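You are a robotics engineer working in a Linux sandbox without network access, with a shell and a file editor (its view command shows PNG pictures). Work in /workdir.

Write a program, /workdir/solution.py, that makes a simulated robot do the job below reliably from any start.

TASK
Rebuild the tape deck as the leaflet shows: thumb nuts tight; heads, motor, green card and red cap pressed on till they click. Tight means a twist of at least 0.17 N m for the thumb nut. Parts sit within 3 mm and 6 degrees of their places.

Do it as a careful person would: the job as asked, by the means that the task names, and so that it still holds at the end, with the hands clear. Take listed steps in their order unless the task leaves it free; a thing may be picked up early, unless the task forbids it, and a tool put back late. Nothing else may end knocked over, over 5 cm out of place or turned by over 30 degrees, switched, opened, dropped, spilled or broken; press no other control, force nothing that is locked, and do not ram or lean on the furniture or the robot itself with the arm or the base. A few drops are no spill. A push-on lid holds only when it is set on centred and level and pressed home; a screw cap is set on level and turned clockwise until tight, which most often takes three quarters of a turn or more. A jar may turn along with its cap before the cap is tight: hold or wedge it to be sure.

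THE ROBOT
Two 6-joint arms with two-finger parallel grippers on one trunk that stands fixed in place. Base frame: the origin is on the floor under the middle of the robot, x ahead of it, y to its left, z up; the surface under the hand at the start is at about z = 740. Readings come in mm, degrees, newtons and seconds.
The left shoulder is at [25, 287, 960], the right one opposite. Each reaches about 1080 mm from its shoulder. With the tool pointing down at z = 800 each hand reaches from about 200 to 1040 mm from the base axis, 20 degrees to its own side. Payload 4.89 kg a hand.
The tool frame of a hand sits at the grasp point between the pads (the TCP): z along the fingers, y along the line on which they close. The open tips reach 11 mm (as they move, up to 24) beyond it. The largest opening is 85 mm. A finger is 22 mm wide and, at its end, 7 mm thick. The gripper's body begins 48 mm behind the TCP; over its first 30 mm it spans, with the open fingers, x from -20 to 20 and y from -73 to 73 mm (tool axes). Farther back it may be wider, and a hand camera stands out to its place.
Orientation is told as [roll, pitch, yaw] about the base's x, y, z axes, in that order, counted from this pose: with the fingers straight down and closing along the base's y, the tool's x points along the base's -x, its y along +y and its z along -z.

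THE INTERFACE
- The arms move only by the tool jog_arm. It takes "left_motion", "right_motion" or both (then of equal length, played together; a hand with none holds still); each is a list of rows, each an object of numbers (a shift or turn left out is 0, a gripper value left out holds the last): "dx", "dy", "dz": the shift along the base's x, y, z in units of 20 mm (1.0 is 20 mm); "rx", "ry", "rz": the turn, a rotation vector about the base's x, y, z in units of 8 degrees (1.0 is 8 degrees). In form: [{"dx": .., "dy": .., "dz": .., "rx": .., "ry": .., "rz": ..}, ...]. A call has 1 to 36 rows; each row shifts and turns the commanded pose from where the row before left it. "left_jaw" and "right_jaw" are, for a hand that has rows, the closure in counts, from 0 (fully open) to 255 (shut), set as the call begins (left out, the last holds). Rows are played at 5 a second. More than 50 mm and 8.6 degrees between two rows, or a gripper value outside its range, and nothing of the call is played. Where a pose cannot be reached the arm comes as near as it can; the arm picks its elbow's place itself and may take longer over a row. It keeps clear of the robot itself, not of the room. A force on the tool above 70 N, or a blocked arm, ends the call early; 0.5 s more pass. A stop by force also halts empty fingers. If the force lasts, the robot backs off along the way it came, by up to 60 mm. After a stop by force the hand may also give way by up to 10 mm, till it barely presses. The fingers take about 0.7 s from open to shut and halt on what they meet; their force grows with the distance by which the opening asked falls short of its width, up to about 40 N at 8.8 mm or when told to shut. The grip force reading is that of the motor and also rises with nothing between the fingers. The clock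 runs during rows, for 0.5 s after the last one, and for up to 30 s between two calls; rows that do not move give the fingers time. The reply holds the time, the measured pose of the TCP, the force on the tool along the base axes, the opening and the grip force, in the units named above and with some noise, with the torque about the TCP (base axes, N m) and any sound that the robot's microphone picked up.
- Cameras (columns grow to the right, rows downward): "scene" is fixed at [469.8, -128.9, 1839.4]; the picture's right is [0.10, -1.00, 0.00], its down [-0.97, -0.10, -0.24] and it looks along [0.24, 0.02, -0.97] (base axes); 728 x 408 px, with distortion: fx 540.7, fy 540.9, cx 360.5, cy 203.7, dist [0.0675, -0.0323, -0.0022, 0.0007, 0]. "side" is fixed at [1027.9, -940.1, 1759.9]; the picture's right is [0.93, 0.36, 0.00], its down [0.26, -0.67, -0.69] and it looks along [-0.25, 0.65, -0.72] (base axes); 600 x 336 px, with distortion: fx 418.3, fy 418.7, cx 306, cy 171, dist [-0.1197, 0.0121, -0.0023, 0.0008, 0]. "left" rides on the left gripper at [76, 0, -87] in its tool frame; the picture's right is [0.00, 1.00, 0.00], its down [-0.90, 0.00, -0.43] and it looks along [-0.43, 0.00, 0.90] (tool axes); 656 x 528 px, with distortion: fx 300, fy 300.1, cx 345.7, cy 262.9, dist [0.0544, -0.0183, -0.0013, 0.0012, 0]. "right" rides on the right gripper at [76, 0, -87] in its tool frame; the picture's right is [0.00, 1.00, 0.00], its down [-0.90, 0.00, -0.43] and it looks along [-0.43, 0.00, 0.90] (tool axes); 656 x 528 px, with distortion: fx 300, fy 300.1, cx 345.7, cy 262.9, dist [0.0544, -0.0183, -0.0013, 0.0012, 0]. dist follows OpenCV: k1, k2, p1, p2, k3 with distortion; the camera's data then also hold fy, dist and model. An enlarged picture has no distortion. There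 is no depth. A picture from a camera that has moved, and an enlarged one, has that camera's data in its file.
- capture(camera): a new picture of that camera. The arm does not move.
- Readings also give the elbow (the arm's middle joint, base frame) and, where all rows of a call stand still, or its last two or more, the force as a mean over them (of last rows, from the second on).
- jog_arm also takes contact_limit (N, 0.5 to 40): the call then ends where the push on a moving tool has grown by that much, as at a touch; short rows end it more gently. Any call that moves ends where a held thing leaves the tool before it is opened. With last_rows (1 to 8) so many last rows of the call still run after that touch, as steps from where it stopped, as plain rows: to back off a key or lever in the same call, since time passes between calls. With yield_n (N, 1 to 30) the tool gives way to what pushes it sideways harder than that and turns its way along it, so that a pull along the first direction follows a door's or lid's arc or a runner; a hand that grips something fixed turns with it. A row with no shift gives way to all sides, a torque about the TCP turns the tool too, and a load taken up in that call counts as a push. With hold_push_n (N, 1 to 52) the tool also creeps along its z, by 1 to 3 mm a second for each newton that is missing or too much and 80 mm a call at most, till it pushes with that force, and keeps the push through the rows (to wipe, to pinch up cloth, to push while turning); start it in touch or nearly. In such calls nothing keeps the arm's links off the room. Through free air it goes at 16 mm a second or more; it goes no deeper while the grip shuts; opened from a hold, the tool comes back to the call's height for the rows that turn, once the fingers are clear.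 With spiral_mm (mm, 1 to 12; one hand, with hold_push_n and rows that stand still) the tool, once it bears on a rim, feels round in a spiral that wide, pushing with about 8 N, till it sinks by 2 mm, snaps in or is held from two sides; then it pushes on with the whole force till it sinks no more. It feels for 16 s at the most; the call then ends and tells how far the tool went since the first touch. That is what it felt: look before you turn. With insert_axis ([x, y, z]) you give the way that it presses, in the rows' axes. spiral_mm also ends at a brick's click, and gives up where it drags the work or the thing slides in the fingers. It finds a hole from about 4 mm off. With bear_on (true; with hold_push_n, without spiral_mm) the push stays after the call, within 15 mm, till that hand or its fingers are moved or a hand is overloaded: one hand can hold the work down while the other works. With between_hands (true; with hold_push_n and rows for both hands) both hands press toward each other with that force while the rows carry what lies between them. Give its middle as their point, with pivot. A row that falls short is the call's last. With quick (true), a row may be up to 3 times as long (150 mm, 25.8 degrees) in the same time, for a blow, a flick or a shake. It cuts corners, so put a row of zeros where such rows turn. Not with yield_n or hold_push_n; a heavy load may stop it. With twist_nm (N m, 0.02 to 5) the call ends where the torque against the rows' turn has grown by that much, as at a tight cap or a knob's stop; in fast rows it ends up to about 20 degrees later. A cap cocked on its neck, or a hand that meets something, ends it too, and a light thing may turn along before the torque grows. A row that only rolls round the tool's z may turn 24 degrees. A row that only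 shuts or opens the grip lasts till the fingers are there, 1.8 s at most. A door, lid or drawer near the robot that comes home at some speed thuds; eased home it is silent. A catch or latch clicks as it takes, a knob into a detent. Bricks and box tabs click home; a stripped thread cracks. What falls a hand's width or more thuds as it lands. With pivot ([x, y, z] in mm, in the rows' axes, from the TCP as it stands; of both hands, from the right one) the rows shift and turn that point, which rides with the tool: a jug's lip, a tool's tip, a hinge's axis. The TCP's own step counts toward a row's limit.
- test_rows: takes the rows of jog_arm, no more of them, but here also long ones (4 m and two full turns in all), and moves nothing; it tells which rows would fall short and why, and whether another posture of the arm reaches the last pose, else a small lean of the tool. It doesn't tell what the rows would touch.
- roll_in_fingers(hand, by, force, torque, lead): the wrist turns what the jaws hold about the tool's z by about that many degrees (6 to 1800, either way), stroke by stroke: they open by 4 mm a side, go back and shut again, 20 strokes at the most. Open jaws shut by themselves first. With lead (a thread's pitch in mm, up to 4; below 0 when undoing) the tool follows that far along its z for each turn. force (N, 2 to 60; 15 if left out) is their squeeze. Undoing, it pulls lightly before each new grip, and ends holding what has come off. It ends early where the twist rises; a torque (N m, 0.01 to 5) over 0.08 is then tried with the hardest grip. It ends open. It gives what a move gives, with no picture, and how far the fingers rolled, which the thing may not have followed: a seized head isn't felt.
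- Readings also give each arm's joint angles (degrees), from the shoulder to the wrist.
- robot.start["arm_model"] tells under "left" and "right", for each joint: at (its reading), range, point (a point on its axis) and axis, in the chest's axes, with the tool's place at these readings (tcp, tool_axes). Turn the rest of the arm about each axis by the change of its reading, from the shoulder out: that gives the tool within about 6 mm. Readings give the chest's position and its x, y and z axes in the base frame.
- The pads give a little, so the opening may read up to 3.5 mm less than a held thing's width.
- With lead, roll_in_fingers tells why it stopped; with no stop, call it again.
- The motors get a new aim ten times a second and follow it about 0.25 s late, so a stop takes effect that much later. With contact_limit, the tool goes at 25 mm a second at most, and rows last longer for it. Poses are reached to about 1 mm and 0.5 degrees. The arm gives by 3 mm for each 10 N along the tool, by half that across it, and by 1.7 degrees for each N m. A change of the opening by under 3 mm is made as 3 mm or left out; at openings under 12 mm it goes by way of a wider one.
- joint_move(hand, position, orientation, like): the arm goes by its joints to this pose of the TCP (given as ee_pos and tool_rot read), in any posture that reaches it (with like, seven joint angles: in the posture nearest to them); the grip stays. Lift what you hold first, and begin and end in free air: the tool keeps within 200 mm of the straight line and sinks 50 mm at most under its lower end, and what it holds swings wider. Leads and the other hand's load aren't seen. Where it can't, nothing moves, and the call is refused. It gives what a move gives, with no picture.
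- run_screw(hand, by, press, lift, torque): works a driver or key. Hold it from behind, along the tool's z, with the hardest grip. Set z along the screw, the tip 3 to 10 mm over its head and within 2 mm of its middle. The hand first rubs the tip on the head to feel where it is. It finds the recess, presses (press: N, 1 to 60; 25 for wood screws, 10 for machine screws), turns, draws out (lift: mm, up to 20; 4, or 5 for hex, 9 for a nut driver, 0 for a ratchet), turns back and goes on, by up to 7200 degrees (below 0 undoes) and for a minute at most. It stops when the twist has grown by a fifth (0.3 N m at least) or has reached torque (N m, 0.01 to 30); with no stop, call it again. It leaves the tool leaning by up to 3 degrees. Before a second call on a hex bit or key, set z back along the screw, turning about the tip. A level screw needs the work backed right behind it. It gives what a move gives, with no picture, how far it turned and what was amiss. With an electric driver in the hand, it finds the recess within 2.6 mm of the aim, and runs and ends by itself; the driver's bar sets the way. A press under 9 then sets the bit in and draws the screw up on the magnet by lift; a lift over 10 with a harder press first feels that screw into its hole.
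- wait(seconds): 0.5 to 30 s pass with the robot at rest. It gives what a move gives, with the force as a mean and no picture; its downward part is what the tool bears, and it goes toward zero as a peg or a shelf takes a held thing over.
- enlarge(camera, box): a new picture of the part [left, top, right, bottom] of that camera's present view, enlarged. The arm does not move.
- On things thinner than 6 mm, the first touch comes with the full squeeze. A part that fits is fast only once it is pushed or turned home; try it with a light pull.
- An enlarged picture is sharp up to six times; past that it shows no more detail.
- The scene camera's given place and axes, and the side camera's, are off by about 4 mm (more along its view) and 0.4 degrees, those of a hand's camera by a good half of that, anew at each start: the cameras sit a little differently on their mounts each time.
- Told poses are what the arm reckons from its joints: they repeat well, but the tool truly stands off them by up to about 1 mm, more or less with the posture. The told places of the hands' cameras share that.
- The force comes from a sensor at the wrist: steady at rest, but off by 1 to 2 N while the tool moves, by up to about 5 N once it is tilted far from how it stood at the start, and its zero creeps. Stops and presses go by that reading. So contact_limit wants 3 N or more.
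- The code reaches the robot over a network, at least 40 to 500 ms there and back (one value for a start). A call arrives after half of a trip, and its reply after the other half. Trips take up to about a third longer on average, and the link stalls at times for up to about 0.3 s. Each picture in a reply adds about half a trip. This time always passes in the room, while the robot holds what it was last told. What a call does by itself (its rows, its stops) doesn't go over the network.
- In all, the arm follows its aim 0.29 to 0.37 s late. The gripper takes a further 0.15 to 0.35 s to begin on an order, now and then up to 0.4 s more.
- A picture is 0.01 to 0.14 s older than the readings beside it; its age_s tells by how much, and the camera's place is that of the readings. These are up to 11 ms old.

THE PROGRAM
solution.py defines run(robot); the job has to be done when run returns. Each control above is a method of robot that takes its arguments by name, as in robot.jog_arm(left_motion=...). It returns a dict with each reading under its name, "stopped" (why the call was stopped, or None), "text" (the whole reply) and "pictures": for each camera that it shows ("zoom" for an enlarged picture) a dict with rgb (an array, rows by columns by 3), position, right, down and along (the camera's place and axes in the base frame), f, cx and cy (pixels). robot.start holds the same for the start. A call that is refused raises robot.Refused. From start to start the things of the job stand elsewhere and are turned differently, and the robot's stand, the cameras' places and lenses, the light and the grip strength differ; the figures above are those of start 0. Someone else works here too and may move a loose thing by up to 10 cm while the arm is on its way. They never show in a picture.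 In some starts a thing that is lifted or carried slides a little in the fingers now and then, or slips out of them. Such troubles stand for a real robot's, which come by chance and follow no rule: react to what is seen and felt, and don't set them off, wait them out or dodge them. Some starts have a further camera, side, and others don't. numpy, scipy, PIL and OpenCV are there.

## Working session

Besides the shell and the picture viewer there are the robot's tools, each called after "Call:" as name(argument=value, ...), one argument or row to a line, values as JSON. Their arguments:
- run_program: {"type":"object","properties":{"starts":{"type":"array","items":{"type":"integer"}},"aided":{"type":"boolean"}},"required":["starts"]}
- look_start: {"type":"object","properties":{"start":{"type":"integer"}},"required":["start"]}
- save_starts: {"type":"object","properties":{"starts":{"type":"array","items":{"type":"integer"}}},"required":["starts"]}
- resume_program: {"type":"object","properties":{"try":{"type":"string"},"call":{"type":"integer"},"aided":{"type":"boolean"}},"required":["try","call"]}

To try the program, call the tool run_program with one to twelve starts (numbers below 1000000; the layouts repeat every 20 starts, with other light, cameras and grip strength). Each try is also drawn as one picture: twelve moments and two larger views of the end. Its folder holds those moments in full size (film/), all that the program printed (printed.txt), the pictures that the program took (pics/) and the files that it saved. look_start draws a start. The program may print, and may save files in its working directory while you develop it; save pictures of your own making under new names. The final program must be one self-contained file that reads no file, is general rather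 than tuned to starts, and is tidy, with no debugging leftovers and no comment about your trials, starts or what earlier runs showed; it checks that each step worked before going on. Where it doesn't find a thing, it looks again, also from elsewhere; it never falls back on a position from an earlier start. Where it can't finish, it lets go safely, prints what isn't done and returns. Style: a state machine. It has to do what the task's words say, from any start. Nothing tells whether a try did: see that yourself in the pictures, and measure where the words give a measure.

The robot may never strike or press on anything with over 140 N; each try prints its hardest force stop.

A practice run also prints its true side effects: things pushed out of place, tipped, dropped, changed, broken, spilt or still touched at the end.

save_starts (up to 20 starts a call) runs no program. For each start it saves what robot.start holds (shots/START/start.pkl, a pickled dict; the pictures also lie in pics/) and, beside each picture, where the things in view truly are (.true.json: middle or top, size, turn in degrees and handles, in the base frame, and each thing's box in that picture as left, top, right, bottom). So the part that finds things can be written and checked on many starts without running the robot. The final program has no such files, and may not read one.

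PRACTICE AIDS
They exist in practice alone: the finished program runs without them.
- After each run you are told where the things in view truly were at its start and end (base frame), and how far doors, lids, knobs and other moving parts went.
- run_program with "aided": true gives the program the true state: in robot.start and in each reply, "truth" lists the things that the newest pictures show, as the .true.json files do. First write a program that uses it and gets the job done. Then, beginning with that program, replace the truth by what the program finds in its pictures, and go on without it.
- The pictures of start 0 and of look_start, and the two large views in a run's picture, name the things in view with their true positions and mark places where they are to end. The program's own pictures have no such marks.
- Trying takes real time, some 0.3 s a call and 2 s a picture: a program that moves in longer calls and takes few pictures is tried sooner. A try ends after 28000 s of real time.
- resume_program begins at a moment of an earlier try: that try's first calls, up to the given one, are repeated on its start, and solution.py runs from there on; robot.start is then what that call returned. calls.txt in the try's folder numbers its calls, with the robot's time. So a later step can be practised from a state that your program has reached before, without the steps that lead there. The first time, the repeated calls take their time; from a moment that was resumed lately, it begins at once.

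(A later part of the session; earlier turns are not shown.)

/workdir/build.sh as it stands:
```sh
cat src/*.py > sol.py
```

```bash
cd /workdir && cat src/60_plan.py src/65_hunt.py
```

```text
# ---------------------------------------------------------------- planning

HOVER = 95.0
STEEPEST = 66.0         # of the tool's lean
SHORT = 20.0            # the cap is too small to be turned right onto a rest; so far short it is let go
SWINGS = (0, *(sign * swing for swing in range(15, 70, 10) for sign in (1, -1)))
# Where the fingers have no room: how far to each side of the part they open, and how far the
# hand keeps aside and back.
GRIPS = [(gap, aside, back) for back in (0, 4) for aside in (0, 7, -7) for gap in (6.0, 3.5)]
BALL = np.array([direction / np.linalg.norm(direction) for direction in np.array(
    np.meshgrid(*[(-2, -1, 0, 1, 2)] * 2, (-2, -1, 0))).reshape(3, -1).T if np.abs(direction).max() == 2])


def surface(box, step):
    """Points all over a box."""
    spans = [np.linspace(low, high, int((high - low) / step) + 2) for low, high in np.reshape(box, (3, 2))]
    points = np.array(np.meshgrid(*spans)).reshape(3, -1).T
    return points[((points == points.min(0)) | (points == points.max(0))).any(1)]


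@cache
def hand_points(opening):
    """Points all over the hand and its camera, in the tool's frame."""
    boxes = [*gripper_boxes(opening), (62, 97, -20, 20, -117, -81), (-55, -31, -16, 16, -122, -80)]
    body = [(40 * np.cos(angle), 40 * np.sin(angle), z)
            for angle in np.arange(24) * np.pi / 12 for z in range(-95, -240, -12)]
    return np.vstack([body, *(surface(box, 4 if box[5] > 0 else 7) for box in boxes)])


class Space:
    """How high things stand at each cell of the table, for telling where a hand has room."""

    def __init__(self, obstacles):
        self.heights = np.full(GRID_SIZE, TABLE, np.float32)
        solids = [apply(pose, solid) for shape, pose in obstacles for solid in shape.solids]
        for solid in sorted(solids, key=lambda solid: solid[:, 2].max()):
            cv2.fillConvexPoly(self.heights, cv2.convexHull(cells(solid)), float(solid[:, 2].max()))
        self.tight, self.wide = (cv2.dilate(self.heights, disc(margin)) for margin in (2, 7))

    def clearances(self, points):
        """How far the points are above the things, these being widened a little and a good deal."""
        at = on_grid(points)
        return (points[:, 2] - self.tight[at]).min(), (points[:, 2] - self.wide[at]).min()

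    def room(self, arm, pose, opening, load=np.zeros((0, 3))):
        """The arm's posture and the clearances of arm, hand and load, or None if out of reach."""
        posture = arm.posture(pose)
        if posture is None:
            return None
        elbow, inner = posture.joints[:2]
        joints = np.vstack([posture.joints, *(inner + share * (elbow - inner) for share in (0.15, 0.3, 0.5))])
        limbs = (joints[:, None] + 52 * BALL).reshape(-1, 3)
        return posture, *self.clearances(np.vstack([apply(pose, hand_points(int(opening))), apply(pose, load), limbs]))

    def cost(self, arm, pose, opening, rise=HOVER):
        """How awkward it is to come down to this pose; infinite if that cannot be done."""
        above = arm.posture(raised(pose, rise))
        room = above and self.room(arm, pose, opening)
        if not room or room[1] < 0.7:
            return np.inf
        posture, _, wide = room
        return (2 * (wide < 0.7) + max(0, max(posture.stretch, above.stretch) - 770) / 20
                + abs(posture.twist) / 300 + max(0, abs(posture.twist) - 140) / 15)

    def route(self, arm, goal, opening, load=np.zeros((0, 3))):
        """The rows of a free way from where the tool is to the goal."""
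        start = arm.pose
        for rise in (0, 30, 70, 120, 200):
            height = max(start[2, 3], goal[2, 3]) + rise
            first, last = (raised(pose, height - pose[2, 3]) for pose in (start, goal))
            for back in (0, 120, 250):
                corners = [start, *(shift(*(back * (arm.base - pose[:3, 3]) * (1, 1, 0)
                                            / distance(arm.base, pose[:3, 3]))) @ pose for pose in (first, last)), goal]
                legs = [leg for leg in zip(corners, corners[1:]) if not np.allclose(*leg, atol=0.01)]
                rooms = (self.room(arm, pose, opening, load) for leg in legs for pose in arm.line(*leg, 12))
                if all(room and room[2] > 6 for room in rooms):
                    return [pose for leg in legs for pose in arm.line(*leg)]
        raise Trouble(f"the {arm.name} arm has no free way")


def grasp(kind, tool, *poses):
    """The pose, in a part's frame, at which a tool that is turned so holds the part, and the width
    between the pads. The fingertips keep off the floor in each of the part's given poses."""
    across, closing, along = tool[:3, :3].T
    width = 2 * kind.waist if abs(closing[2]) > 0.5 else kind.widths[-1 if abs(closing[1]) > 0.5 else 0]
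    middle, overturned = kind.waist, any(pose[2, 2] < 0.3 for pose in poses)
    if kind.wheel and overturned:
        _, _, radius, _, thickness = kind.shape.cylinders[0]
        width, middle = 2 * radius + 1, thickness / 2
    if not (kind.rests or overturned) or all(pose[2, 2] > 0.9 for pose in poses):
        slope = abs(across[2])
        edge = np.clip(2.5 / max(slope, 1e-6), 4, 11)
        tip = (kind.hold + edge * slope) * UP + (11 - edge) * across * np.sign(across[2])
    else:
        tip, ups = middle * UP + 6 * along, np.array([pose[2, :3] for pose in poses])
        lifts = (kind.shape.outline @ ups.T).min(0) + 1.5 + 11 * np.abs(ups @ across) - ups @ tip
        tip += np.linalg.lstsq(ups, np.maximum(lifts, 0), rcond=0.3)[0]
    return placed(tool, tip - fingertip(width) * along), width


def sidewise(kind, swings):
    """The tool's turns, in a part's frame, for closing on its sides, swung so far from its axis."""
    return [tool_pose((0, 0, 0), angle, swing) for angle in range(0, 360, 15 if kind.round else 90) for swing in swings]


ENDWISE = [turn("z", angle) @ turn("x", side) @ FINGERS_DOWN for angle in range(0, 360, 15) for side in (90, -90)]


@dataclass
class Plan:
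    """An arm takes a thing with the tool at pick, and sets it down with the tool at put."""
    cost: float
    arm: Arm
    thing: Thing
    width: float
    opening: float
    pick: np.ndarray
    put: np.ndarray = None
    mounts: bool = False


class Planner:
    """Finds how a loose thing gets to its place: at once, or by way of a free spot on the table."""

    def __init__(self, scene, arms, thing, step):
        self.scene, self.arms, self.thing, self.step = scene, arms, thing, step
        self.space = Space(scene.fixtures() + placements(other for other in scene.loose if other is not thing))
        self.seats = [seat for arm in arms for seat in self._seats(arm)]

    def _seats(self, arm):
        """The ways in which this arm can hold the part at its place."""
        kind, place = self.step.kind, self.scene.deck @ shift(*self.step.place)
        for tool in sidewise(kind, [0]):
            tool, width = grasp(kind, tool)
            tool = tool @ shift(kind.off_centre, 0, 0)
            cost = self.space.cost(arm, place @ tool, width + 6, self.step.hover)
            if cost < np.inf and width < 70:
                yield Plan(cost, arm, self.thing, width, width + 6, place @ tool)

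    def picks(self, arm, pose, tools, grips, rest=STANDING):
        """The ways in which this arm can take the part from that pose to that rest, the best first."""
        kind, picks = self.thing.kind, []
        for tool in tools:
            tool, width = grasp(kind, tool, pose, rest)
            tool = pose @ tool @ shift(kind.off_centre, 0, 0)
            lean, slope = lean_in(tool), abs(tool[2, 1])
            if lean > STEEPEST or width > 70 or not arm.posture(tool):
                continue
            turning = np.linalg.norm(rotation_between(arm.pose, tool)) / 200
            for gap, aside, back in grips:
                pick = tool @ shift(aside, 0, -back)
                cost = self.space.cost(arm, pick, width + 2 * gap) if 20 * slope < gap else np.inf
                if cost < np.inf:
                    cost += 6 - gap + abs(aside) / 2 + back + 15 * slope + turning + (lean / 30) ** 2
                    picks.append(Plan(cost, arm, self.thing, width, width + 2 * gap, pick))
                    break
        return sorted(picks, key=lambda pick: pick.cost)

    def direct(self, pose):
        tools = sidewise(self.thing.kind, [0])
        plans = [replace(pick, cost=pick.cost + seat.cost + distance(arm.pose[:3, 3], pose[:3, 3]) / 500,
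                         put=seat.pick, mounts=True)
                 for arm in {seat.arm for seat in self.seats} for pick in self.picks(arm, pose, tools, GRIPS[:2])
                 for seat in self.seats if seat.arm is arm and seat.width == pick.width]
        return min(plans, key=lambda plan: plan.cost, default=None)

    def _spots(self):
        """Free spots on the table, those least out of the way first."""
        free = (self.space.heights <= TABLE) & self.scene.table
        room = cv2.distanceTransform(free.astype(np.uint8), cv2.DIST_L2, 5)[::25, ::25]
        room -= self.thing.kind.shape.radius
        spots = np.argwhere(room > 22) * 25 + GRID_CORNER
        place = apply(self.scene.deck, self.step.place)
        ways = sum(np.linalg.norm(spots - end[:2], axis=1) for end in (self.thing.middle, place))
        costs = ways / 300 + np.maximum(0, 50 - room[room > 22]) / 15
        return [(costs[i], spots[i]) for i in np.argsort(costs)]

    def _ways(self, pose, tools, grips, rests):
        """The best picks, each with the part's pose in the hand, that turn the thing onto one of these rests."""
        kind, ways = self.thing.kind, {}
        for arm, tool, rest in product(self.arms, tools, rests):
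            if kind.round:
                rest = rest @ turn("z", -90 - heading(tool[:3, 2]))
            lean = lean_in(rest @ tool)
            for pick in self.picks(arm, pose, [tool], grips, rest) if lean < STEEPEST else ():
                held, cost = inverse(pick.pick) @ pose, pick.cost + (lean / 30) ** 2
                hand = apply(kind.resting(rest, (0, 0), 0) @ inverse(held), hand_points(int(pick.width + 10)))
                key = arm, *np.round((rest @ tool)[2, :3], 1), round(rest[2, 2])
                if hand[:, 2].min() > TABLE + 0.7 and (key not in ways or cost < ways[key][0].cost):
                    ways[key] = replace(pick, cost=cost), held, rest
        return sorted(ways.values(), key=lambda way: way[0].cost)[:10]

    def _by_table(self, ways, onward=None):
        """The best plan that sets the thing down in one of these ways, at a spot from which onward
        finds a next move."""
        best = None
        for detour, spot in self._spots() if ways else ():
            if best and detour + ways[0][0].cost + 0.5 > best.cost:
                break
            plans = []
            for (pick, held, rest), yaw in product(ways, range(0, 360, 30)):
                goal = self.thing.kind.resting(rest, spot, yaw)
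                put = goal @ inverse(held)
                cost = pick.cost + detour + self.space.cost(pick.arm, put, pick.width + 10)
                plans.append((replace(pick, cost=cost, put=put), goal))
            for plan, goal in sorted(plans, key=lambda entry: entry[0].cost)[:8]:
                if plan.cost < (best.cost if best else np.inf) and (not onward or onward(goal)):
                    best = plan
        return best

    def stand_up(self, pose):
        """A move that leaves the thing upright. The cap, which is small, and an overturned wheel
        cannot be turned that far; they are set on their edge, so that they tip the rest of the way."""
        kind = self.thing.kind
        if kind is CAP and pose[2, 2] < 0.9:
            return self._by_table(self._ways(pose, sidewise(kind, (-85, 85)), GRIPS, [turn("x", SHORT)]))
        for tilt in (45, 53, 61, 68) if kind.wheel and pose[2, 2] < 0.3 else ():
            swings = [sign * (tilt + lean) for lean in (45, 49, 53) for sign in (1, -1)]
            plan = self._by_table(self._ways(pose, sidewise(kind, swings), GRIPS[:2], [turn("x", tilt)]))
            if plan:
                return plan
        return self._by_table(self._ways(pose, sidewise(kind, SWINGS), GRIPS, [STANDING]), self.direct)

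    def lay_down(self, pose):
        """A move that leaves the thing lying where it can be stood up."""
        kind = self.thing.kind
        if kind is CAP and pose[2, 2] < -0.9:
            return self._by_table(self._ways(pose, sidewise(kind, (-175, 175)), GRIPS, [turn("x", 90 + SHORT)]))
        if kind.wheel:
            return self._by_table(self._ways(pose, sidewise(kind, range(120, 241, 10)), GRIPS, [turn("x", 180)]))
        rests = [rest @ turn("z", half) for rest in kind.rests for half in ((0,) if kind.round else (0, 180))]
        ways = self._ways(pose, sidewise(kind, range(-150, 151, 10)) + ENDWISE, GRIPS, rests)
        return self._by_table(ways, lambda goal: self._ways(goal, sidewise(kind, (-45, 45)), GRIPS[:1], [STANDING]))

    def plan(self):
        """The next move of the thing, or None if no hand can take it where it lies."""
        pose = self.thing.pose
        return (self.thing.standing and self.direct(pose)) or self.stand_up(pose) or self.lay_down(pose)


# ---------------------------------------------------------------- finding a part that has fallen

def attitudes(kind):
    """Turns of which one comes near any way in which such a part may lie."""
    if kind is BAR:
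        return [turn("z", yaw) @ turn("y", pitch) @ turn("x", roll)
                for yaw, pitch, roll in product(range(0, 180, 3), range(-16, 17, 8), (0, 90))]
    either_way_up = kind in (PINCH_ROLLER, GUIDE_ROLLER)
    return [turn("z", yaw) @ turn("x", tilt) @ turn("z", roll) for tilt in range(0, 91 if either_way_up else 181, 18)
            for yaw in np.linspace(0, 360, max(1, round(20 * np.sin(np.radians(tilt)))), endpoint=False)
            for roll in ([0] if kind.round else range(0, 180, 20))]


def lattice(centre, reach, step, floors, ceilings):
    """Points round the centre whose heights lie between those of two grids."""
    points = np.mgrid[-reach:reach:step, -reach:reach:step, 4:70:2 * step].reshape(3, -1).T + (*centre[:2], TABLE)
    at = on_grid(points)
    return points[(floors[at] + 3 < points[:, 2]) & (points[:, 2] < ceilings[at])]


def evidence(views, kind, pose, others):
    """How well the pictures bear out such a part there: by its edges, by its colour, and by no
    table showing through it."""
    scores = []
    for view in views:
        body = view.silhouette((kind.shape, pose))
        colour, solid = (mask[body].sum() / max(body.sum(), 1) for mask in (view.coloured_like(kind), view.foreign))
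        tolerance = max(0.5, 1.2 / view.per_mm(apply(pose, kind.shape.middle)))
        scores.append(np.sqrt(min(1.0, colour) * solid) * support([view], kind.shape, pose, others, tolerance))
    return float(np.mean(scores))


def hunt(views, kind, spot, reach, others):
    """The likeliest such part within reach of the spot, however it lies and whatever it lies on."""
    shape, guesses = kind.shape, []
    floors = cv2.morphologyEx(Space(others).heights, cv2.MORPH_OPEN, disc(4))
    props = Space([(other, pose) for other, pose in others if other is not LEAFLET]).heights
    ceilings = cv2.dilate(props, np.ones((int(2 * shape.radius),) * 2)) + min(shape.radius, 30) + 3

    def clear(pose):
        outline = apply(pose, shape.outline)
        return (outline[:, 2] > floors[on_grid(outline)] - 3).mean()

    points = lattice(spot, reach, 3, floors, ceilings)
    votes = np.mean([view.colouring(kind, points) for view in views], 0)
    while len(votes) and votes.max() > 0.4:
        centre = points[votes.argmax()]
        votes[np.abs(points - centre)[:, :2].max(1) < 21] = 0
        middles = lattice(centre, 24, max(1.0, shape.radius / 16), floors, ceilings)
        colour = np.sqrt(np.mean([view.colouring(kind, middles) for view in views], 0))
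        middles, colour = middles[colour > 0.6], colour[colour > 0.6]
        for attitude in attitudes(kind) if len(middles) else ():
            pose = placed(attitude, middles[colour.argmax()]) @ shift(*-shape.middle)
            scores = colour * np.mean([view.resemblance(shape, pose, middles) for view in views], 0)
            pose = placed(attitude, middles[scores.argmax()]) @ shift(*-shape.middle)
            guesses.append((scores.max() * clear(pose), pose))
    poses = [fit(views, shape, pose, (5, 5, 5, 15, 15, 15), others=others, reaches=(3, 2, 2, 1.4, 1, 1, 0.7))
             for _, pose in sorted(guesses, key=lambda guess: -guess[0])[:30]]
    things = [Thing(kind, pose, evidence(views, kind, pose, others) * clear(pose)) for pose in poses
              if apply(pose, shape.outline)[:, 2].min() > TABLE - 3.5]
    trace("hunt", views, kind, spot, reach, others, things)
    best = max(things, key=lambda thing: thing.likeness * (1.06 if thing.upright else 1), default=None)
    if best and best.upright and abs(best.pose[2, 3] - TABLE) < 5:
        pose = fit(views, shape, kind.resting(STANDING, best.middle, heading(best.pose[:3, 0])), LEVEL, others=others)
        if evidence(views, kind, pose, others) > 0.75 * best.likeness:
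            best.pose = pose
    return best if best and best.likeness > 0.35 else None
```

```bash
cd /workdir && sed -n 1,290p src/70_job.py
```

```text
# ---------------------------------------------------------------- the job

SURVEY = ((500, 330, 0), (780, 330, 0), (790, 420, 20), (690, 40, 0), (500, 40, 0))
SURVEY_HEIGHT = 1080
SURVEY_BOXES = ((0, 0, 370, 298), (286, 0, 656, 298))
SETBACKS = 10           # allowed for one step
TIGHT = 0.17            # N m
PITCH = 1.0             # of the nuts' thread


def around(point, reach):
    return point + reach * np.array([[1, 1, 0], [1, -1, 0], [-1, 1, 0], [-1, -1, 0]])


class Job:
    """The state machine. Each state is a method that returns the next one; trouble in any state
    leads to recover."""

    def __init__(self, robot):
        self.link = Link(robot)
        self.arms = [Arm(self.link, name) for name in HANDS]
        self.scene = None
        self.todo = list(STEPS)
        self.plan = None
        self.held = None        # the held part's pose in the tool's frame
        self.seat = None        # the tool's pose when it set the part on its pin
        self.tight = False      # whether the nut on that pin has stood the twist
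        self.leads = []         # (spot, reach) pairs where a missing part may be
        self.fallen = set()     # the kinds of which a part has fallen, and so may lie any way
        self.moves = 0          # of this step's part from one spot of the table to another
        self.setbacks = []

    def run(self):
        state = self.survey
        while state:
            trace("state", self, state)
            try:
                state = state()
            except Trouble as trouble:
                trace("trouble", self, trouble)
                self.setbacks.append(str(trouble))
                state = self.recover if len(self.setbacks) < SETBACKS else self.give_up

    @property
    def step(self):
        return self.todo[0]

    @property
    def arm(self):
        return self.plan.arm

    # ------------------------------------------------------------ getting about and looking

    def space(self):
        return Space(self.scene.fixtures() + placements(self.scene.loose) if self.scene else [])

    def travel(self, arm, goal, opening=None):
        """Takes the tool to the goal by a free way, with the other arm out of the way."""
        space = self.space()
        for other in self.arms:
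            if other is not arm and distance(other.pose[:3, 3], other.parking[:3, 3]) > 20:
                other.follow(space.route(other, other.parking, other.opening))
        load = np.zeros((0, 3)) if self.held is None else apply(self.held, self.step.kind.shape.outline)
        way = space.route(arm, goal, max(arm.opening, opening or 0), load)
        arm.follow(way, **(arm.jaws(opening) if opening else {}))

    def look_down(self, spot, reach, arms, twist=0, slant=0):
        """A view of all within reach of the spot, as nearly from that side and at that slant as a
        hand gets."""
        spot, space, options = np.array([*spot[:2], min(spot[2], TABLE + 40)]), self.space(), []
        for arm, lean, aside in product(arms, (0, -15, 15, -30, 30, 45), (0, 40, -40, 140, -140)):
            pose = tool_pose(spot, heading(spot - arm.base) + twist + aside, lean) @ shift(0, 0, -100 - reach)
            room = space.room(arm, pose, OPEN)
            if room and room[2] > 20:
                options.append((abs(lean - slant) + max(lean - slant, 0) + abs(aside) / 10
                                + distance(arm.pose[:3, 3], spot) / 50, arm, pose))
        if not options:
            raise Trouble("no camera gets over the spot")
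        _, arm, pose = min(options, key=lambda option: option[0])
        self.travel(arm, pose, OPEN if self.held is None else None)
        return arm.look_at(around(spot, reach))

    def look_round(self, spot, reach, arms, slant=0):
        return [self.look_down(spot, reach, arms, twist, slant) for twist in (0, 110, -110)]

    def calibrate(self, arm):
        """Corrects the place of a hand's camera, and with it that of the deck."""
        middle, space, views = self.scene.deck[:3, 3], self.space(), []
        for twist, height in ((0, 150), (90, 260), (150, 150), (-90, 260), (-150, 150)):
            pose = tool_pose(middle + height * UP, heading(middle - arm.base) + 10 * arm.side + twist)
            nearer = (arm.base - middle) * (1, 1, 0) / distance(arm.base, middle)
            for back in range(0, 160, 20):
                room = space.room(arm, shift(*back * nearer) @ pose, OPEN)
                if room and room[2] > 20 and room[0].stretch < 800:
                    self.travel(arm, shift(*back * nearer) @ pose)
                    views.append(arm.look_at(apply(self.scene.deck, DECK.outline)))
                    break
        if len(views) < 3:
            raise Trouble(f"the {arm.name} camera does not get round the chassis")
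        mount, deck = calibrate(views, arm.mount, self.scene.deck)
        supports = [support([view], DECK, deck) for view in views]
        if min(supports) < max(0.25, max(supports) / 2):
            raise Trouble(f"the {arm.name} camera's pictures of the chassis do not agree")
        arm.mount, arm.calibrated, self.scene.deck = mount, True, deck
        trace("calibrated", self, arm, views)

    def candidates(self):
        return [thing for thing in self.scene.loose if thing.kind is self.step.kind]

    def hunt(self, views, spot, reach):
        """Adds the step's part to the loose things, if the views show one more near the spot."""
        scene, kind = self.scene, self.step.kind
        sure = [thing for thing in scene.loose if thing.likeness > 0.6 or thing.kind is kind]
        found = hunt(views, kind, spot, reach, scene.fixtures() + placements(sure))
        if found:
            scene.loose = [thing for thing in scene.loose if thing in sure
                           or distance(thing.middle, found.middle) > kind.shape.radius + 10] + [found]
            self.fallen.add(kind)
        return found

    def plan_for(self, thing):
        """Plans the thing's next move; tells whether there is one."""
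        plan = Planner(self.scene, self.arms, thing, self.step).plan()
        if not plan and len(self.setbacks) > 1:
            self.scene.loose = [other for other in self.scene.loose if other.kind in KINDS]
            plan = Planner(self.scene, self.arms, thing, self.step).plan()
        self.plan = plan or self.plan
        return plan is not None

    # ------------------------------------------------------------ the part in the hand

    def gripping(self):
        return -3.5 < self.arm.opening - self.plan.width < 2

    def measure_held(self, view, lifted=True):
        """Finds how the part sits between the pads. While it rests on the table its height is
        known; once it is lifted, it either stays as it was or has slid down or tipped."""
        shape, pose = self.step.kind.shape, view.tool @ self.held
        axes = placed(turn("z", heading(view.tool[:3, 1]) - 90), apply(pose, shape.middle))

        def tried(level, down, tip, spread):
            found = fit([view], shape, twisted(axes, (level, 0, -down, 0, tip, 0)) @ pose, spread, axes)
            moved, turned = apply(found, shape.middle) - axes[:3, 3], rotation_between(pose, found)
            doubt = np.linalg.norm(moved) / 100 + np.linalg.norm(turned) / 200 + (moved[2] > 0.5)
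            return support([view], shape, found) - doubt, found

        if lifted:
            score, same = tried(0, 0, 0, (0.1, 0.3, 0.03, 0.03, 0.03, 0.1))
            guesses = [(score + 0.06, same)] + [tried(0, down, tip, (0.1, 0.3, 3, 0.03, 2, 0.1))
                                                for down in (0, 3, 6, 9) for tip in range(-24, 25, 8)]
        else:
            levels = [0] if self.step.kind is BAR else range(-12, 13, 3)
            guesses = [tried(level, 0, 0, (3, 1, 0.05, 0.1, 0.1, 0.5)) for level in levels]
        before = self.held  # DEV
        self.held = inverse(view.tool) @ max(guesses, key=lambda guess: guess[0])[1]
        trace("held", self, view, before)

    def look_at_held(self, lifted=True):
        shape = self.step.kind.shape
        middle = apply(self.arm.pose @ self.held, shape.middle)
        self.measure_held(self.arm.look_at(around(middle, shape.radius + 5)), lifted)

    def sight(self):
        """Measures the held part and the deck under it in one picture; tells whether the deck
        is about where it was."""
        arm, step = self.arm, self.step
        part = step.kind.shape, arm.pose @ self.held
        view = arm.look_at(np.vstack([around(apply(self.scene.deck, step.place), 45), apply(part[1], part[0].outline)]))
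        if not self.gripping():
            raise Trouble(f"the {step.kind.name} slipped")
        self.measure_held(view)
        before = self.scene.deck  # DEV
        found = self.scene.refit_deck(view, [part])
        trace("deck", self, view, before)
        return found

    def seated(self):
        """The tool's pose that puts the held part at its place."""
        step, tool = self.step, self.plan.put
        tool = spin(-lean_of((tool @ self.held)[:3, 2])) @ tool
        if not step.kind.round:
            skew = heading(self.scene.deck[:3, 0]) - heading((tool @ self.held)[:3, 0])
            tool = turn("z", wrap(2 * skew) / 2) @ tool
        return shift(*(apply(self.scene.deck, step.place) - (tool @ self.held)[:3, 3])) @ tool

    def gap(self):
        """How far the held part is above its place."""
        return (self.arm.pose @ self.held)[2, 3] - apply(self.scene.deck, self.step.place)[2]

    def above(self, height):
        """Whether the part is still held, has not clicked, and is so far above its place."""
        return self.gripping() and not self.link.clicked and self.gap() > height

    def held_straight(self):
        return self.held[2, 2] < -np.cos(np.radians(4))

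    def let_go(self, height):
        """Opens the fingers a little and takes the tool straight up to this height."""
        arm = self.arm
        if arm.reading("grip_force") > 5:
            arm.set_fingers(arm.opening + 8)
        self.held = None
        arm.move(raised(arm.pose, max(0, height - arm.pose[2, 3])), 20)

    def take_back(self):
        """Makes the plan end where it began, on the table."""
        self.plan = replace(self.plan, put=self.plan.pick, mounts=False)
        return self.set_aside

    def rise_in(self, view):
        """How far above its place the view shows the step's part; None if it is not on its pin."""
        step, scene = self.step, self.scene
        before = scene.deck  # DEV
        scene.refit_deck(view, [(step.kind.shape, scene.deck @ shift(*step.place))])
        trace("deck", self, view, before)
        return scene.rise(view, step)

    # ------------------------------------------------------------ states: finding

    def survey(self):
        """Looks over the whole table with both hands."""
        views = {arm: [] for arm in self.arms}
        for arm, (x, y, lean) in product(self.arms, SURVEY):
            self.travel(arm, tool_pose((x, y * arm.side, SURVEY_HEIGHT), 0, lean), OPEN)
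            views[arm] += [arm.enlarge(box) for box in SURVEY_BOXES]
        every = [view for arm in self.arms for view in views[arm]]
        if self.scene:
            self.scene.deck = self.scene.find_deck(every)
        else:
            self.scene = Scene(every)
        for arm in reversed(self.arms):
            if not arm.calibrated:
                self.calibrate(arm)
                for view in views[arm]:
                    view.mount_on(arm.mount)
        self.scene.loose = []
        self.scene.notice(every)
        self.leads = [(apply(self.scene.leaflet, (-20, aside, 0)), 130) for aside in (-130, 130)]
        self.leads.append((self.scene.deck[:3, 3], 170))
        self.leads += [(thing.middle, 50) for thing in sorted(self.scene.loose, key=lambda thing: -thing.likeness)
                       if thing.likeness < 0.75]
        trace("scene", self, every)
        return self.choose

    def choose(self):
        """Picks the part for the next step and plans its move."""
        if not self.todo:
            return self.finish
        place, things = apply(self.scene.deck, self.step.place), self.candidates()
        if things and self.step.kind in self.fallen:
            return self.inspect
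        for thing in sorted(things, key=lambda thing: distance(thing.middle, place) - 1000 * thing.likeness):
            if self.plan_for(thing):
                return self.approach
        return self.search

    def search(self):
        """Follows the next lead to a missing part: on the bare table first, and then on the deck
        and against other things. When there is no lead, it surveys anew."""
        kind = self.step.kind
        if not self.leads:
            raise Trouble(f"there is no {kind.name} that a hand can take")
        spot, reach = self.leads.pop()
        view = self.look_down(spot, reach + 30, self.arms)
        self.scene.notice([view], spot, reach)
        trace("scene", self, [view])
        if len(self.candidates()) < sum(step.kind is kind for step in self.todo):
            self.hunt(self.look_round(spot, reach + 10, self.arms, 15), spot, reach)
        return self.choose

    def inspect(self):
        """Finds from three sides how the last found part of a kind that has fallen lies."""
        thing = self.candidates()[-1]
        views = self.look_round(thing.middle, thing.kind.shape.radius + 25, self.arms, 15)
        self.scene.loose.remove(thing)
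        found = self.hunt(views, thing.middle, 21)
        if not found:
            raise Trouble(f"the {thing.kind.name} is not where it seemed to be")
        if not self.plan_for(found):
            raise Trouble(f"no hand can take the {thing.kind.name} where it lies")
        return self.pick

    def approach(self):
        """Goes over the part and makes sure of it from close by."""
        thing, arm = self.plan.thing, self.arm
        self.travel(arm, raised(self.plan.pick, HOVER), OPEN)
        view = arm.look_at(around(thing.middle, thing.kind.shape.radius + 35))
        self.scene.loose.remove(thing)
        self.scene.notice([view], thing.middle, 30)
```

```bash
cd /workdir && sed -n 290,545p src/70_job.py
```

```text
        self.scene.notice([view], thing.middle, 30)
        trace("scene", self, [view])
        for found in self.scene.loose:
            if found.kind is thing.kind and distance(found.middle, thing.middle) < 30:
                return self.pick if self.plan_for(found) else self.choose
        self.leads.append((thing.middle, 130))
        if self.setbacks:
            self.fallen.add(thing.kind)
        raise Trouble(f"the {thing.kind.name} is not where it was seen")

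    def find_deck(self):
        """Looks for the deck all round where it stood."""
        self.scene.deck = self.scene.find_deck(self.look_round(self.scene.deck[:3, 3], 200, [self.arm]))
        trace("found deck", self, self.scene.deck[:3, 3])
        return self.aim

    # ------------------------------------------------------------ states: handling

    def pick(self):
        plan, arm = self.plan, self.arm
        trace("plan", self)
        self.travel(arm, raised(plan.pick, HOVER), plan.opening)
        self.scene.loose.remove(plan.thing)
        self.leads.append((plan.thing.middle, 130))
        arm.move(raised(plan.pick, 36))
        arm.move(plan.pick, 5, contact_limit=6)
        arm.jog([{}], **arm.jaws(0))
        trace("read", self, "gripped")
        if not self.gripping():
            raise Trouble(f"the fingers missed the {plan.thing.kind.name}")
        self.leads.pop()
        self.held = inverse(arm.pose) @ plan.thing.pose
        self.look_at_held(lifted=False)
        arm.move(raised(plan.pick, HOVER), 20)
        trace("read", self, "lifted")
        return self.aim if plan.mounts else self.set_aside

    def set_aside(self):
        """Sets the part down on the table, to take it again in a better way."""
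        plan, arm = self.plan, self.arm
        goal = plan.put @ inverse(plan.pick) @ plan.thing.pose
        self.travel(arm, raised(plan.put, HOVER))
        self.look_at_held()
        put = goal @ inverse(self.held)
        arm.move(raised(put, 15), 20)
        arm.play(arm.line(arm.pose, raised(put, -7), 4), contact_limit=4)
        trace("read", self, "put")
        self.scene.loose.append(Thing(self.step.kind, goal, 1.0))
        self.let_go(put[2, 3] + HOVER)
        self.moves += 1
        if self.moves > 3:
            raise Trouble(f"the {self.step.kind.name} does not come to lie well")
        return self.choose

    def aim(self):
        """Brings the part over its place, and then just over its pin, measuring each time."""
        arm, step = self.arm, self.step
        self.travel(arm, raised(self.seated(), step.hover))
        if not self.sight():
            self.setbacks.append("the chassis has moved")
            return self.find_deck if len(self.setbacks) < SETBACKS else self.give_up
        if self.held_straight():
            arm.move(raised(self.seated(), step.length + 9), 20)
            self.sight()
        return self.lower if self.held_straight() else self.take_back()

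    def lower(self):
        """Sets the part on its pin. Where it sticks it is wiggled, and where it bears on the pin's
        end the hand feels round for the hole."""
        arm, step, seat = self.arm, self.step, self.seated()
        entry = raised(seat, step.length + 5)
        arm.move(entry, 20)
        arm.settle(entry)
        trace("seat", self, seat, "entry")
        self.link.clicked = self.tight = False
        arm.play(arm.line(arm.pose, raised(seat, -3.5), 4), contact_limit=8)
        trace("seat", self, seat, "lowered")
        entered = step.length - 1.5 if step.fastening else 2.5
        for last in (False, True):
            for force in (12, 22) if step.fastening == "press" else (8,):
                if self.above(entered):
                    arm.press(force, 1.5)
                    trace("seat", self, seat, "wiggled")
            if self.above(step.length - 1.5) and not last:
                arm.jog([{}, {}], hold_push_n=12, spiral_mm=3)
                trace("seat", self, seat, "spiral")
                arm.move(placed(seat @ self.held, (arm.pose @ self.held)[:3, 3]) @ inverse(self.held))
                trace("seat", self, seat, "straightened")
        if not self.link.clicked and not self.above(-2.7):
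            raise Trouble(f"the {step.kind.name} has missed its pin")
        if self.above(entered + 0.5):
            raise Trouble(f"the {step.kind.name} does not go on")
        if step.fastening == "press":
            return self.press
        self.seat = arm.pose
        return self.screw if step.fastening else self.release

    def press(self):
        """Presses the held part ever harder till it clicks. One that does not is let go only if
        it is seen to be on its pin."""
        arm, step = self.arm, self.step
        seat = self.seated()  # DEV
        for force in (22, 32, 40):
            if self.above(-np.inf):
                arm.press(force)
                trace("seat", self, seat, "pushed")
        if not self.link.clicked:
            rise = self.rise_in(arm.look_at(around(apply(self.scene.deck, step.place), 45)))
            if rise is None or rise > step.length - 1:
                raise Trouble(f"the {step.kind.name} does not go on")
        self.seat = arm.pose
        return self.release

    def screw(self):
        """Starts the nut on its thread, runs it down till the twist rises, and nips it up."""
        arm = self.arm
        seat = self.seated()  # DEV
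        arm.jog([{}] * 3 + [{"rz": -2.0}] * 5 + [{}], hold_push_n=6)
        trace("seat", self, seat, "started")
        self.seat = arm.pose
        twists = [1.45 * TIGHT, 1.45 * TIGHT, 1.2 * TIGHT, 1.2 * TIGHT]
        while twists and self.gap() > -4:
            reply = self.link.call("roll_in_fingers", hand=arm.name, by=1800, torque=1.15 * TIGHT, lead=PITCH)
            trace("seat", self, seat, "rolled")
            if arm.opening < self.plan.width / 2:
                break
            if reply["stopped"]:
                self.tight |= "torque asked" in reply["stopped"]
                arm.jog([{"rz": 1.0}] * 3 + [{}])
                arm.jog([{}], **arm.jaws(0))
                stopped = arm.jog([{"rz": -0.25}] * 12, twist_nm=twists.pop(0))["stopped"]
                trace("seat", self, seat, "nipped")
                if stopped:
                    arm.jog([{"rz": -0.25}] * 4 + [{}])     # the wrist springs back after a stop
                    trace("seat", self, seat, "finished")
                    self.tight = True
                    break
        self.seat = arm.pose
        return self.release

    def release(self):
        trace("prerelease", self)
        self.let_go(self.seat[2, 3] + self.step.hover)
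        return self.check

    def check(self):
        """Looks whether the part sits at its place, in doubt also from another side."""
        step, arm = self.step, self.arm
        middle = apply(self.scene.deck @ shift(*step.place), step.kind.shape.middle)
        reach = max(45, step.kind.shape.radius + 5)
        rise = self.rise_in(arm.look_at(around(middle, reach)))
        if not self.link.clicked and (rise is None or rise > 2.5):
            trace("DOUBT", self, rise)
            rise = self.rise_in(self.look_down(middle, reach + 15, [arm], 90))
        if step.fastening == "press" and not self.link.clicked:
            return self.retake if rise is None else self.push
        if step.fastening == "press" or (rise is not None and rise <= 2.5 and (self.tight or not step.fastening)):
            return self.next_step
        return self.retake

    def push(self):
        """Presses a part home with the shut fingertips on its top."""
        arm, step = self.arm, self.step
        top = apply(self.scene.deck, step.place) + UP * (step.kind.shape.outline[:, 2].max() + fingertip(0))
        top = placed(self.seat, top)
        self.travel(arm, raised(top, step.hover))
        arm.move(raised(top, 14), 20, **arm.jaws(0))
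        arm.play(arm.line(arm.pose, raised(top, -2), 4), contact_limit=6)
        for force in (30, 52):
            if not self.link.clicked:
                arm.jog([{}] * 10, hold_push_n=force)
                trace("seat", self, top, "pushed top")
        arm.move(raised(top, step.hover), 20)
        arm.set_fingers(OPEN)
        rise = self.rise_in(arm.look_at(around(top[:3, 3] - UP * 35, 45)))
        if not self.link.clicked and (rise is None or rise > 1.5):
            raise Trouble(f"the {step.kind.name} does not click")
        return self.next_step

    def retake(self):
        """Takes a part that does not sit right up again from where it was let go."""
        arm, step, seat = self.arm, self.step, self.seat
        self.setbacks.append(f"the {step.kind.name} does not sit right")
        if len(self.setbacks) >= SETBACKS:
            return self.give_up
        self.travel(arm, raised(seat, step.hover), self.plan.width + 8)
        self.seat = None
        self.leads.append((seat[:3, 3], 130))
        self.fallen.add(step.kind)
        arm.move(raised(seat, 20))
        arm.play(arm.line(arm.pose, seat, 5), contact_limit=6)
        arm.jog([{}], **arm.jaws(0))
        if step.fastening == "screw" and self.gripping():
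            for _ in range(3):
                reply = self.link.call("roll_in_fingers", hand=arm.name, by=-1800, torque=0.5, lead=-PITCH)
                trace("seat", self, seat, "undone")
                if self.gripping():
                    break
        if not self.gripping():
            raise Trouble(f"the fingers missed the {step.kind.name}")
        self.leads.pop()
        self.held = inverse(self.plan.pick) @ self.plan.thing.pose
        self.look_at_held(lifted=False)
        arm.move(raised(arm.pose, step.hover), 20)
        return self.aim

    def next_step(self):
        self.scene.mounted.append(self.todo.pop(0))
        self.seat, self.moves, self.leads, self.setbacks = None, 0, [], []
        return self.choose

    # ------------------------------------------------------------ states: ending and mending

    def recover(self):
        """Gets the hands clear, and takes the job up again from what is known."""
        if self.seat is not None:
            return self.release
        if self.held is not None and not self.gripping():
            self.held = None
            self.fallen.add(self.step.kind)
            self.leads.append((self.arm.pose[:3, 3], 130))
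        for arm in self.arms:
            rise = TABLE + 150 - arm.pose[2, 3]
            if self.held is None and arm.reading("grip_force") > 5:
                arm.set_fingers(arm.opening + 8)
            if rise > 0:
                arm.move(raised(arm.pose, rise), 20)
        if self.held is None:
            return self.search if self.leads else self.survey
        if self.plan.mounts:
            return self.aim if len(self.setbacks) % 3 else self.take_back()
        return self.set_aside

    def finish(self):
        for arm in self.arms:
            self.travel(arm, arm.parking, OPEN)
        print("The tape deck is rebuilt.")

    def give_up(self):
        """Sets down what is held, and tells what is not done."""
        with suppress(Trouble):
            if self.held is not None and self.seat is None and self.gripping():
                self.arm.move(raised(self.arm.pose, max(5, TABLE + 150 - self.arm.pose[2, 3])), 20)
                self.take_back()()
        with suppress(Trouble):
            if self.plan:
                self.let_go(TABLE + 150)
        print(f"Stopped, because {self.setbacks[-1]}.")
        print("Not mounted:", ", ".join(step.kind.name for step in self.todo))


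def run(robot):
    Job(robot).run()
```

```bash
cd /workdir && cat tmp/cover.py; cat tmp/exp_slip.py; cat devrun.py | head -150
```

```text
"""coverage of the planner for fallen parts: python tmp/cover.py run seed"""
import sys,time,pickle,glob;sys.path[:0]=['/workdir','/workdir/tmp']
import devrun,sol
from sol import *
from reach import arms
class J: pass
def desc(p): return '%s %.1f w%.0f %s>%s'%(p.arm.name[0],p.cost,p.width,devrun.T(p.pick),devrun.T(p.put))
def cases(run,seed,modes=('deck','deck','leaflet','side')):
    rng=np.random.default_rng(seed)
    ck=sorted(glob.glob('/workdir/runs/%s/ck/*.pkl'%run),key=lambda f:int(f.split('/')[-1][:-4]))[0]
    j=J();j.arms=arms(0);devrun.restore(j,pickle.load(open(ck,'rb')));sc=j.scene
    for st in j.todo:
        k=st.kind;ts=[t for t in sc.loose if t.kind is k]
        if ts: sc.loose.remove(ts[0])
        sp=Space(sc.fixtures()+placements(sc.loose))
        for mode in modes if k is not BAR else ():
            rests=[STANDING,*k.rests]+([turn('x',180)] if k not in (PINCH_ROLLER,GUIDE_ROLLER,MOTOR,CARD) else [])
            if k.wheel:
                (_,_,R,_,th),(_,_,r,_,h)=k.shape.cylinders;rests=[STANDING,turn('x',180-np.degrees(np.arctan2(h-th,R-r)))]
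            rest=rests[rng.integers(len(rests))];pose=None
            for tr in range(300):
                yaw=rng.uniform(0,360)
                if mode=='deck': p=k.resting(rest,apply(sc.deck,(rng.uniform(-130,130),rng.uniform(-90,90),0)),yaw,764)
                else:
                    if mode=='leaflet': a,b=apply(sc.leaflet,(0,rng.uniform(-200,200),0)),-sc.leaflet[:3,0]
                    else:
                        i=rng.integers(4);u=rng.uniform(-1,1);a=apply(sc.deck,[(135,95*u,0),(-135,95*u,0),(135*u,95,0),(135*u,-95,0)][i]);b=[sc.deck[:3,0],-sc.deck[:3,0],sc.deck[:3,1],-sc.deck[:3,1]][i]
                    p=k.resting(rest,a,yaw);p=shift(*(b*(2-((apply(p,k.shape.outline)-a)@b).min())))@p
                o=apply(p,k.shape.outline);pts=np.vstack([o,(o+o.mean(0))/2,o.mean(0)])
                if (sp.heights[on_grid(pts)]<pts[:,2]+1.5).all(): pose=p;break
            if pose is not None: yield j,st,mode,Thing(k,pose,1)
        sc.mounted.append(st)
if __name__=='__main__':
    n=bad=0
    for j,st,mode,q in cases(sys.argv[1],int(sys.argv[2])):
        t0=time.time();p=Planner(j.scene,j.arms,q,st).plan();n+=1;bad+=p is None
        if p is None or getattr(p,'rough',0): print('  ',st.kind.name,mode,apply(inverse(j.scene.deck),q.middle).round(),q.pose[:3,2].round(1),desc(p) if p else 'NONE','%.0fs'%(time.time()-t0),flush=True)
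    print(sys.argv[1],'no plan',bad,'of',n)
import devrun
from devrun import *
def body_for(n,late=0.6,skip=(2,18),always=()):
  def body(job):
    seed=int(abs(job.link.readings['left_ee_pos'][0]*10+job.link.readings['right_ee_pos'][1]*1000));rng=np.random.default_rng(seed)
    job.todo=[s for s in job.todo if STEPS.index(s) not in skip]
    doomed=[job.todo[i] for i in rng.choice(len(job.todo),n,replace=False)]
    doomed=list({*doomed,*(STEPS[i] for i in always)})
    P('doomed',[s.kind.name for s in doomed])
    aim=job.aim
    def aim2():
        if job.step not in doomed: return aim()
        doomed.remove(job.step);arm=job.arm
        goal=raised(job.seated(),job.step.hover)
        space=job.space()
        for other in job.arms:
            if other is not arm and distance(other.pose[:3,3],other.parking[:3,3])>20: other.follow(space.route(other,other.parking,other.opening))
        way=space.route(arm,goal,arm.opening,apply(job.held,job.step.kind.shape.outline))
        k=int(len(way)*(rng.uniform(.5,1) if rng.random()<late else rng.uniform(0,.5)));k=max(0,k-3)
        if k: arm.follow(way[:k])
        arm.play(way[k:k+4],**arm.jaws(arm.opening+14));arm.jog([{}],**arm.jaws(0))
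        raise Trouble('DROP at deck %s'%apply(inverse(job.scene.deck),arm.pose[:3,3]).round())
    aim2.__name__='aim';job.aim=aim2
    give_up=job.give_up
    def go_on():
        give_up();P('GAVE UP',job.step.kind.name)
        job.todo.pop(0);job.seat,job.moves,job.setbacks,job.held,job.leads=None,0,[],None,[]
        return job.choose
    job.give_up=go_on
    job.run()
  return body
"""dev hooks: tracing, checkpoints"""
import sys,os,pickle,time,traceback
sys.path.insert(0,'/workdir')
import numpy as np,cv2
import sol,dbg
from sol import *
np.set_printoptions(precision=2,suppress=True,linewidth=200)
N=[0];calls=[0];JOB=[None]
def save(name,im):
    N[0]+=1;os.makedirs('dbg',exist_ok=True);cv2.imwrite('dbg/%03d_%s.jpg'%(N[0],name.replace(' ','_')),im,[1,88]);return N[0]
def keep(view,**k):
    os.makedirs('views',exist_ok=True)
    pickle.dump(dict(pic=dict(rgb=view.rgb.astype(np.uint8),f=view.focal,cx=view.centre[0],cy=view.centre[1]),tool=view.tool,mount=inverse(view.tool)@view.camera,opening=view.opening,hue=view.hue,**k),open('views/%03d.pkl'%N[0],'wb'))
def diff(a,b): return np.r_[b[:3,3]-a[:3,3],rotation_between(a,b)]
def P(*a): print(*a,file=LOG,flush=True)
def T(p): return '(%.0f,%.0f,%.0f y%.0f l%.0f)'%(*p[:3,3],heading(-p[:3,0]),np.degrees(np.arcsin(np.clip(p[2,0],-1,1))))
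def read(job):
    a=job.arm;r=job.link.readings
    extra=[l for l in r['text'].split('\n') if not l.startswith(('left_','right_','time_s','chest','heard','left joints','right joints','stopped'))]
    return 'open %.1f grip %.0f F %s M %s stop=%s %s'%(a.opening,a.reading('grip_force'),a.reading('wrist_force'),a.reading('moment'),r['stopped'],extra)
def state_of(job):
    sc=job.scene
    if sc is None: return None
    kn=lambda t:(t.kind.name,t.pose,t.kind.shape.outline.max(0),t.likeness)
    return dict(table=np.packbits(sc.table),deck=sc.deck,leaflet=sc.leaflet,mounted=[STEPS.index(s) for s in sc.mounted],loose=[kn(t) for t in sc.loose],mounts=[a.mount for a in job.arms],todo=[STEPS.index(s) for s in job.todo],lens=job.arms[0].lens,hues=[a.hue for a in job.arms])
def restore(job,S):
    sc=Scene.__new__(Scene);job.scene=sc;K={k.name:k for k in KINDS}
    sc.table=np.unpackbits(S['table']).reshape(GRID_SIZE)>0;sc.deck=S['deck'];sc.leaflet=S['leaflet'];sc.mounted=[STEPS[i] for i in S['mounted']]
    sc.loose=[Thing(K.get(n) or Kind('unknown thing',Shape(boxes=[block(r[0],r[1],0,25)])),p,*l) for n,p,r,*l in S['loose'] if n!='unknown'];job.todo=[STEPS[i] for i in S['todo']]
    for a,m in zip(job.arms,S['mounts']): a.mount=m;a.calibrated=True
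    for a,h in zip(job.arms,S.get('hues',())): a.hue=h
def trace(what,job,*a):
    if what=='rise':
        v=job;step,poses,sup,best,oth=a;n=save('rise '+step.kind.name,dbg.overlay(v,[(step.kind.shape,poses[best])],oth));keep(v,what='rise',step=STEPS.index(step),state=state_of(JOB[0]))
        P('  #%d rise'%n,' '.join('%s%.1f:%.2f'%('*'*(i==best),p[2,3]-764-step.place[2],s) for i,(p,s) in enumerate(zip(poses,sup)) if i<4 or i==best));return
    if what=='hunt':
        vs=job;kind,spot,reach,oth,things=a;things=sorted(things,key=lambda t:-t.likeness);ns=[]
        for v in vs: ns.append(save('hunt',dbg.overlay(v,[(kind.shape,t.pose) for t in things[:1]],oth)));keep(v,what='wide',kind=kind.name,spot=spot,reach=reach,state=state_of(JOB[0]),truth=JOB[0].link.readings.get('truth'))
        seen=[]
        for t in things:
            if all(np.linalg.norm(t.middle-q.middle)>3 or t.pose[:3,2]@q.pose[:3,2]<.95 for q in seen): seen.append(t)
        P('  #%d hunt'%ns[0],' | '.join('%s %s %.2f'%(t.middle.round(),t.pose[:3,2],t.likeness) for t in seen[:3]));return
    if what=='trouble': P('  TROUBLE',a[0],read(job) if job.plan else '');return
    if what=='state':
        nm=a[0].__name__
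        P('== %s [%s] call %d t=%.0f real=%.0f'%(nm,job.step.kind.name if job.todo else '',calls[0],job.link.readings['time_s'],time.time()-T0))
        if nm=='choose' and job.held is None: os.makedirs('ck',exist_ok=True);pickle.dump(state_of(job),open('ck/%d.pkl'%calls[0],'wb'))
    elif what=='scene':
        vs=a[0]
        if len(vs)==1:
            n=save('scene',dbg.overlay(vs[0],placements(job.scene.loose)));keep(vs[0],state=state_of(job),what='scene')
            P('  #%d'%n,[(t.kind.name[:9]+('' if t.upright else '_'),round(t.likeness,2)) for t in job.scene.loose if vs[0].inside(vs[0].project(t.middle)[0])])
        else: P('  ',[(t.kind.name[:9]+('' if t.upright else '_'),t.middle[:2].round().tolist(),round(t.likeness,2)) for t in job.scene.loose])
    elif what=='calibrated':
        arm,vs=a;nom=np.eye(4);q=np.radians(25.47);nom[:3,:3]=np.array([[0,1,0],[-np.cos(q),0,-np.sin(q)],[-np.sin(q),0,np.cos(q)]]).T;nom[:3,3]=[76,0,-87]
        P('  mount',arm.name,diff(nom,arm.mount),'deck',job.scene.deck[:3,3],round(heading(job.scene.deck[:,0]),2),'support',np.array([support([v],DECK,job.scene.deck) for v in vs]))
        for v in vs: P('     resid',diff(job.scene.deck,fit([v],DECK,job.scene.deck,(3,3,3,1e-4,1e-4,1))));save('cal',dbg.overlay(v,[(DECK,job.scene.deck)]));keep(v,deck=job.scene.deck,what='cal',arm=arm.name)
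    elif what=='fit':
        v,items=a[:2];n=save('fit '+job.step.kind.name,dbg.overlay(v,items));keep(v,what='fit',kind=job.step.kind.name,poses=[p for s,p in items],state=state_of(job))
        P('  #%d fit'%n,items[0][1][:3,3],'support',[round(support([v],s,p),2) for s,p in items],*a[2:])
    elif what=='plan':
        p=job.plan;P('  plan',p.arm.name,'%.1f w%.0f'%(p.cost,p.width),T(p.pick),T(p.put),'mounts' if p.mounts else 'aside')
    elif what=='read': P('  ',a[0],read(job))
    elif what=='held':
        v,before=a[:2];sh=job.step.kind.shape;n=save('held '+job.step.kind.name,dbg.overlay(v,[(sh,v.tool@job.held)]));keep(v,what='held',kind=job.step.kind.name,before=before,held=job.held,state=state_of(job))
        P('  #%d held'%n,job.held[:3,3],'change',diff(before,job.held),'support %.2f'%support([v],sh,v.tool@job.held),*a[2:])
    elif what=='deck':
        v,before=a[:2];oth=[(job.step.kind.shape,v.tool@job.held),*job.scene.fixtures()[1:-1]] if job.held is not None else job.scene.fixtures()[1:-1]+[(job.step.kind.shape,job.scene.deck@shift(*job.step.place))]
        n=save('deck',dbg.overlay(v,[(DECK,job.scene.deck)],oth));pl=shift(*job.step.place)
        P('  #%d deck change'%n,diff(before@pl,job.scene.deck@pl),'support %.2f'%support([v],DECK,job.scene.deck,oth))
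    elif what=='prerelease':
        if job.held is None: return
        v=job.arm.look_at(around(apply(job.scene.deck,job.step.place),90));d0=job.scene.deck
        oth=job.scene.on_deck(d0)+[(job.step.kind.shape,v.tool@job.held)];d=fit([v],DECK,d0,(5,5,.05,1e-4,1e-4,1),others=oth)
        n=save('pre',dbg.overlay(v,[(DECK,d),oth[-1]],oth[:-1]));keep(v,what='pre',kind=job.step.kind.name,held=job.held,state=state_of(job))
        P('  #%d pre'%n,(inverse(d@shift(*job.step.place))@v.tool@job.held)[:3,3],'support %.2f'%support([v],DECK,d,oth))
    elif what=='seat': P('  ',a[1],'off',diff(a[0],job.arm.pose),read(job))
    else: P('  ',what,*a)
sol.trace=trace
_call=Link.call
def call(self,control,**k):
    calls[0]+=1;r=_call(self,control,**k)
    snd=[l for l in r['text'].split('\n') if l.startswith('heard')]
    if snd: P('   SOUND',calls[0],snd)
    return r
Link.call=call
_vi=View.__init__
def vi(self,picture,tool,mount,opening,hue): _vi(self,picture,tool,mount,opening,hue);self.opening=opening
View.__init__=vi
def main(robot,resume=None,body=None,skip=(),after=None):
    global LOG,T0
    LOG=open('log.txt','w');T0=time.time();P('wall',time.strftime('%H:%M:%S'))
    try:
        if resume:
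            S=pickle.load(open('/workdir/runs/%s/ck/%d.pkl'%resume,'rb'));calls[0]=resume[1]
            robot.start.setdefault('pictures',{})
            for h in HANDS: robot.start['pictures'][h]=S['lens']
            job=Job(robot)
            for a in job.arms: a.hue=table_hue(cv2.imread('/workdir/runs/%s/pics/000_%s.png'%(resume[0],a.name))[...,::-1])
            restore(job,S);sv=job.survey
            def first(): job.survey=sv;return job.choose
            job.survey=first
        else: job=Job(robot)
        JOB[0]=job;job.todo=[s for s in job.todo if STEPS.index(s) not in skip]
        body(job) if body else job.run()
        if after: after(job)
        import resource;P('END real=%.0f wall=%s mem=%d'%(time.time()-T0,time.strftime('%H:%M:%S'),resource.getrusage(0).ru_maxrss/1000))
    except Exception:
        P(traceback.format_exc());print(traceback.format_exc()[-600:])
```

```bash
cd /workdir && sh build.sh && time python tmp/cover.py 034_start106 1 2>&1 | tail -90
```

```text
   thumb nut side [-149.  -36.  -12.] [0.9 0.4 0. ] NONE 1s
   guide roller leaflet [ 59. 177. -18.] [0.6 0.8 0. ] NONE 0s
   guide roller side [  63. -109.  -17.] [ 0.7 -0.7  0. ] NONE 1s
   guide roller side [-81. 109. -18.] [0.6 0.8 0. ] NONE 1s
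   erase head leaflet [ 88. 178. -12.] [ 0. -0. -1.] NONE 0s
   red cap leaflet [-208.  183.  -18.] [ 0.5 -0.9  0. ] NONE 0s
   red cap side [  8. 103. -18.] [-1.  -0.1  0. ] NONE 1s
   black reel table leaflet [-75. 171. -11.] [ 0.4 -0.6 -0.7] NONE 0s
   small gear leaflet [-14. 176. -15.] [-0.1  0.9 -0.5] NONE 0s
   thumb nut leaflet [ 20. 181. -12.] [-1.   0.2  0. ] NONE 1s
034_start106 no plan 10 of 72
real	0m38.720s
user	0m38.686s
sys	0m0.224s
```

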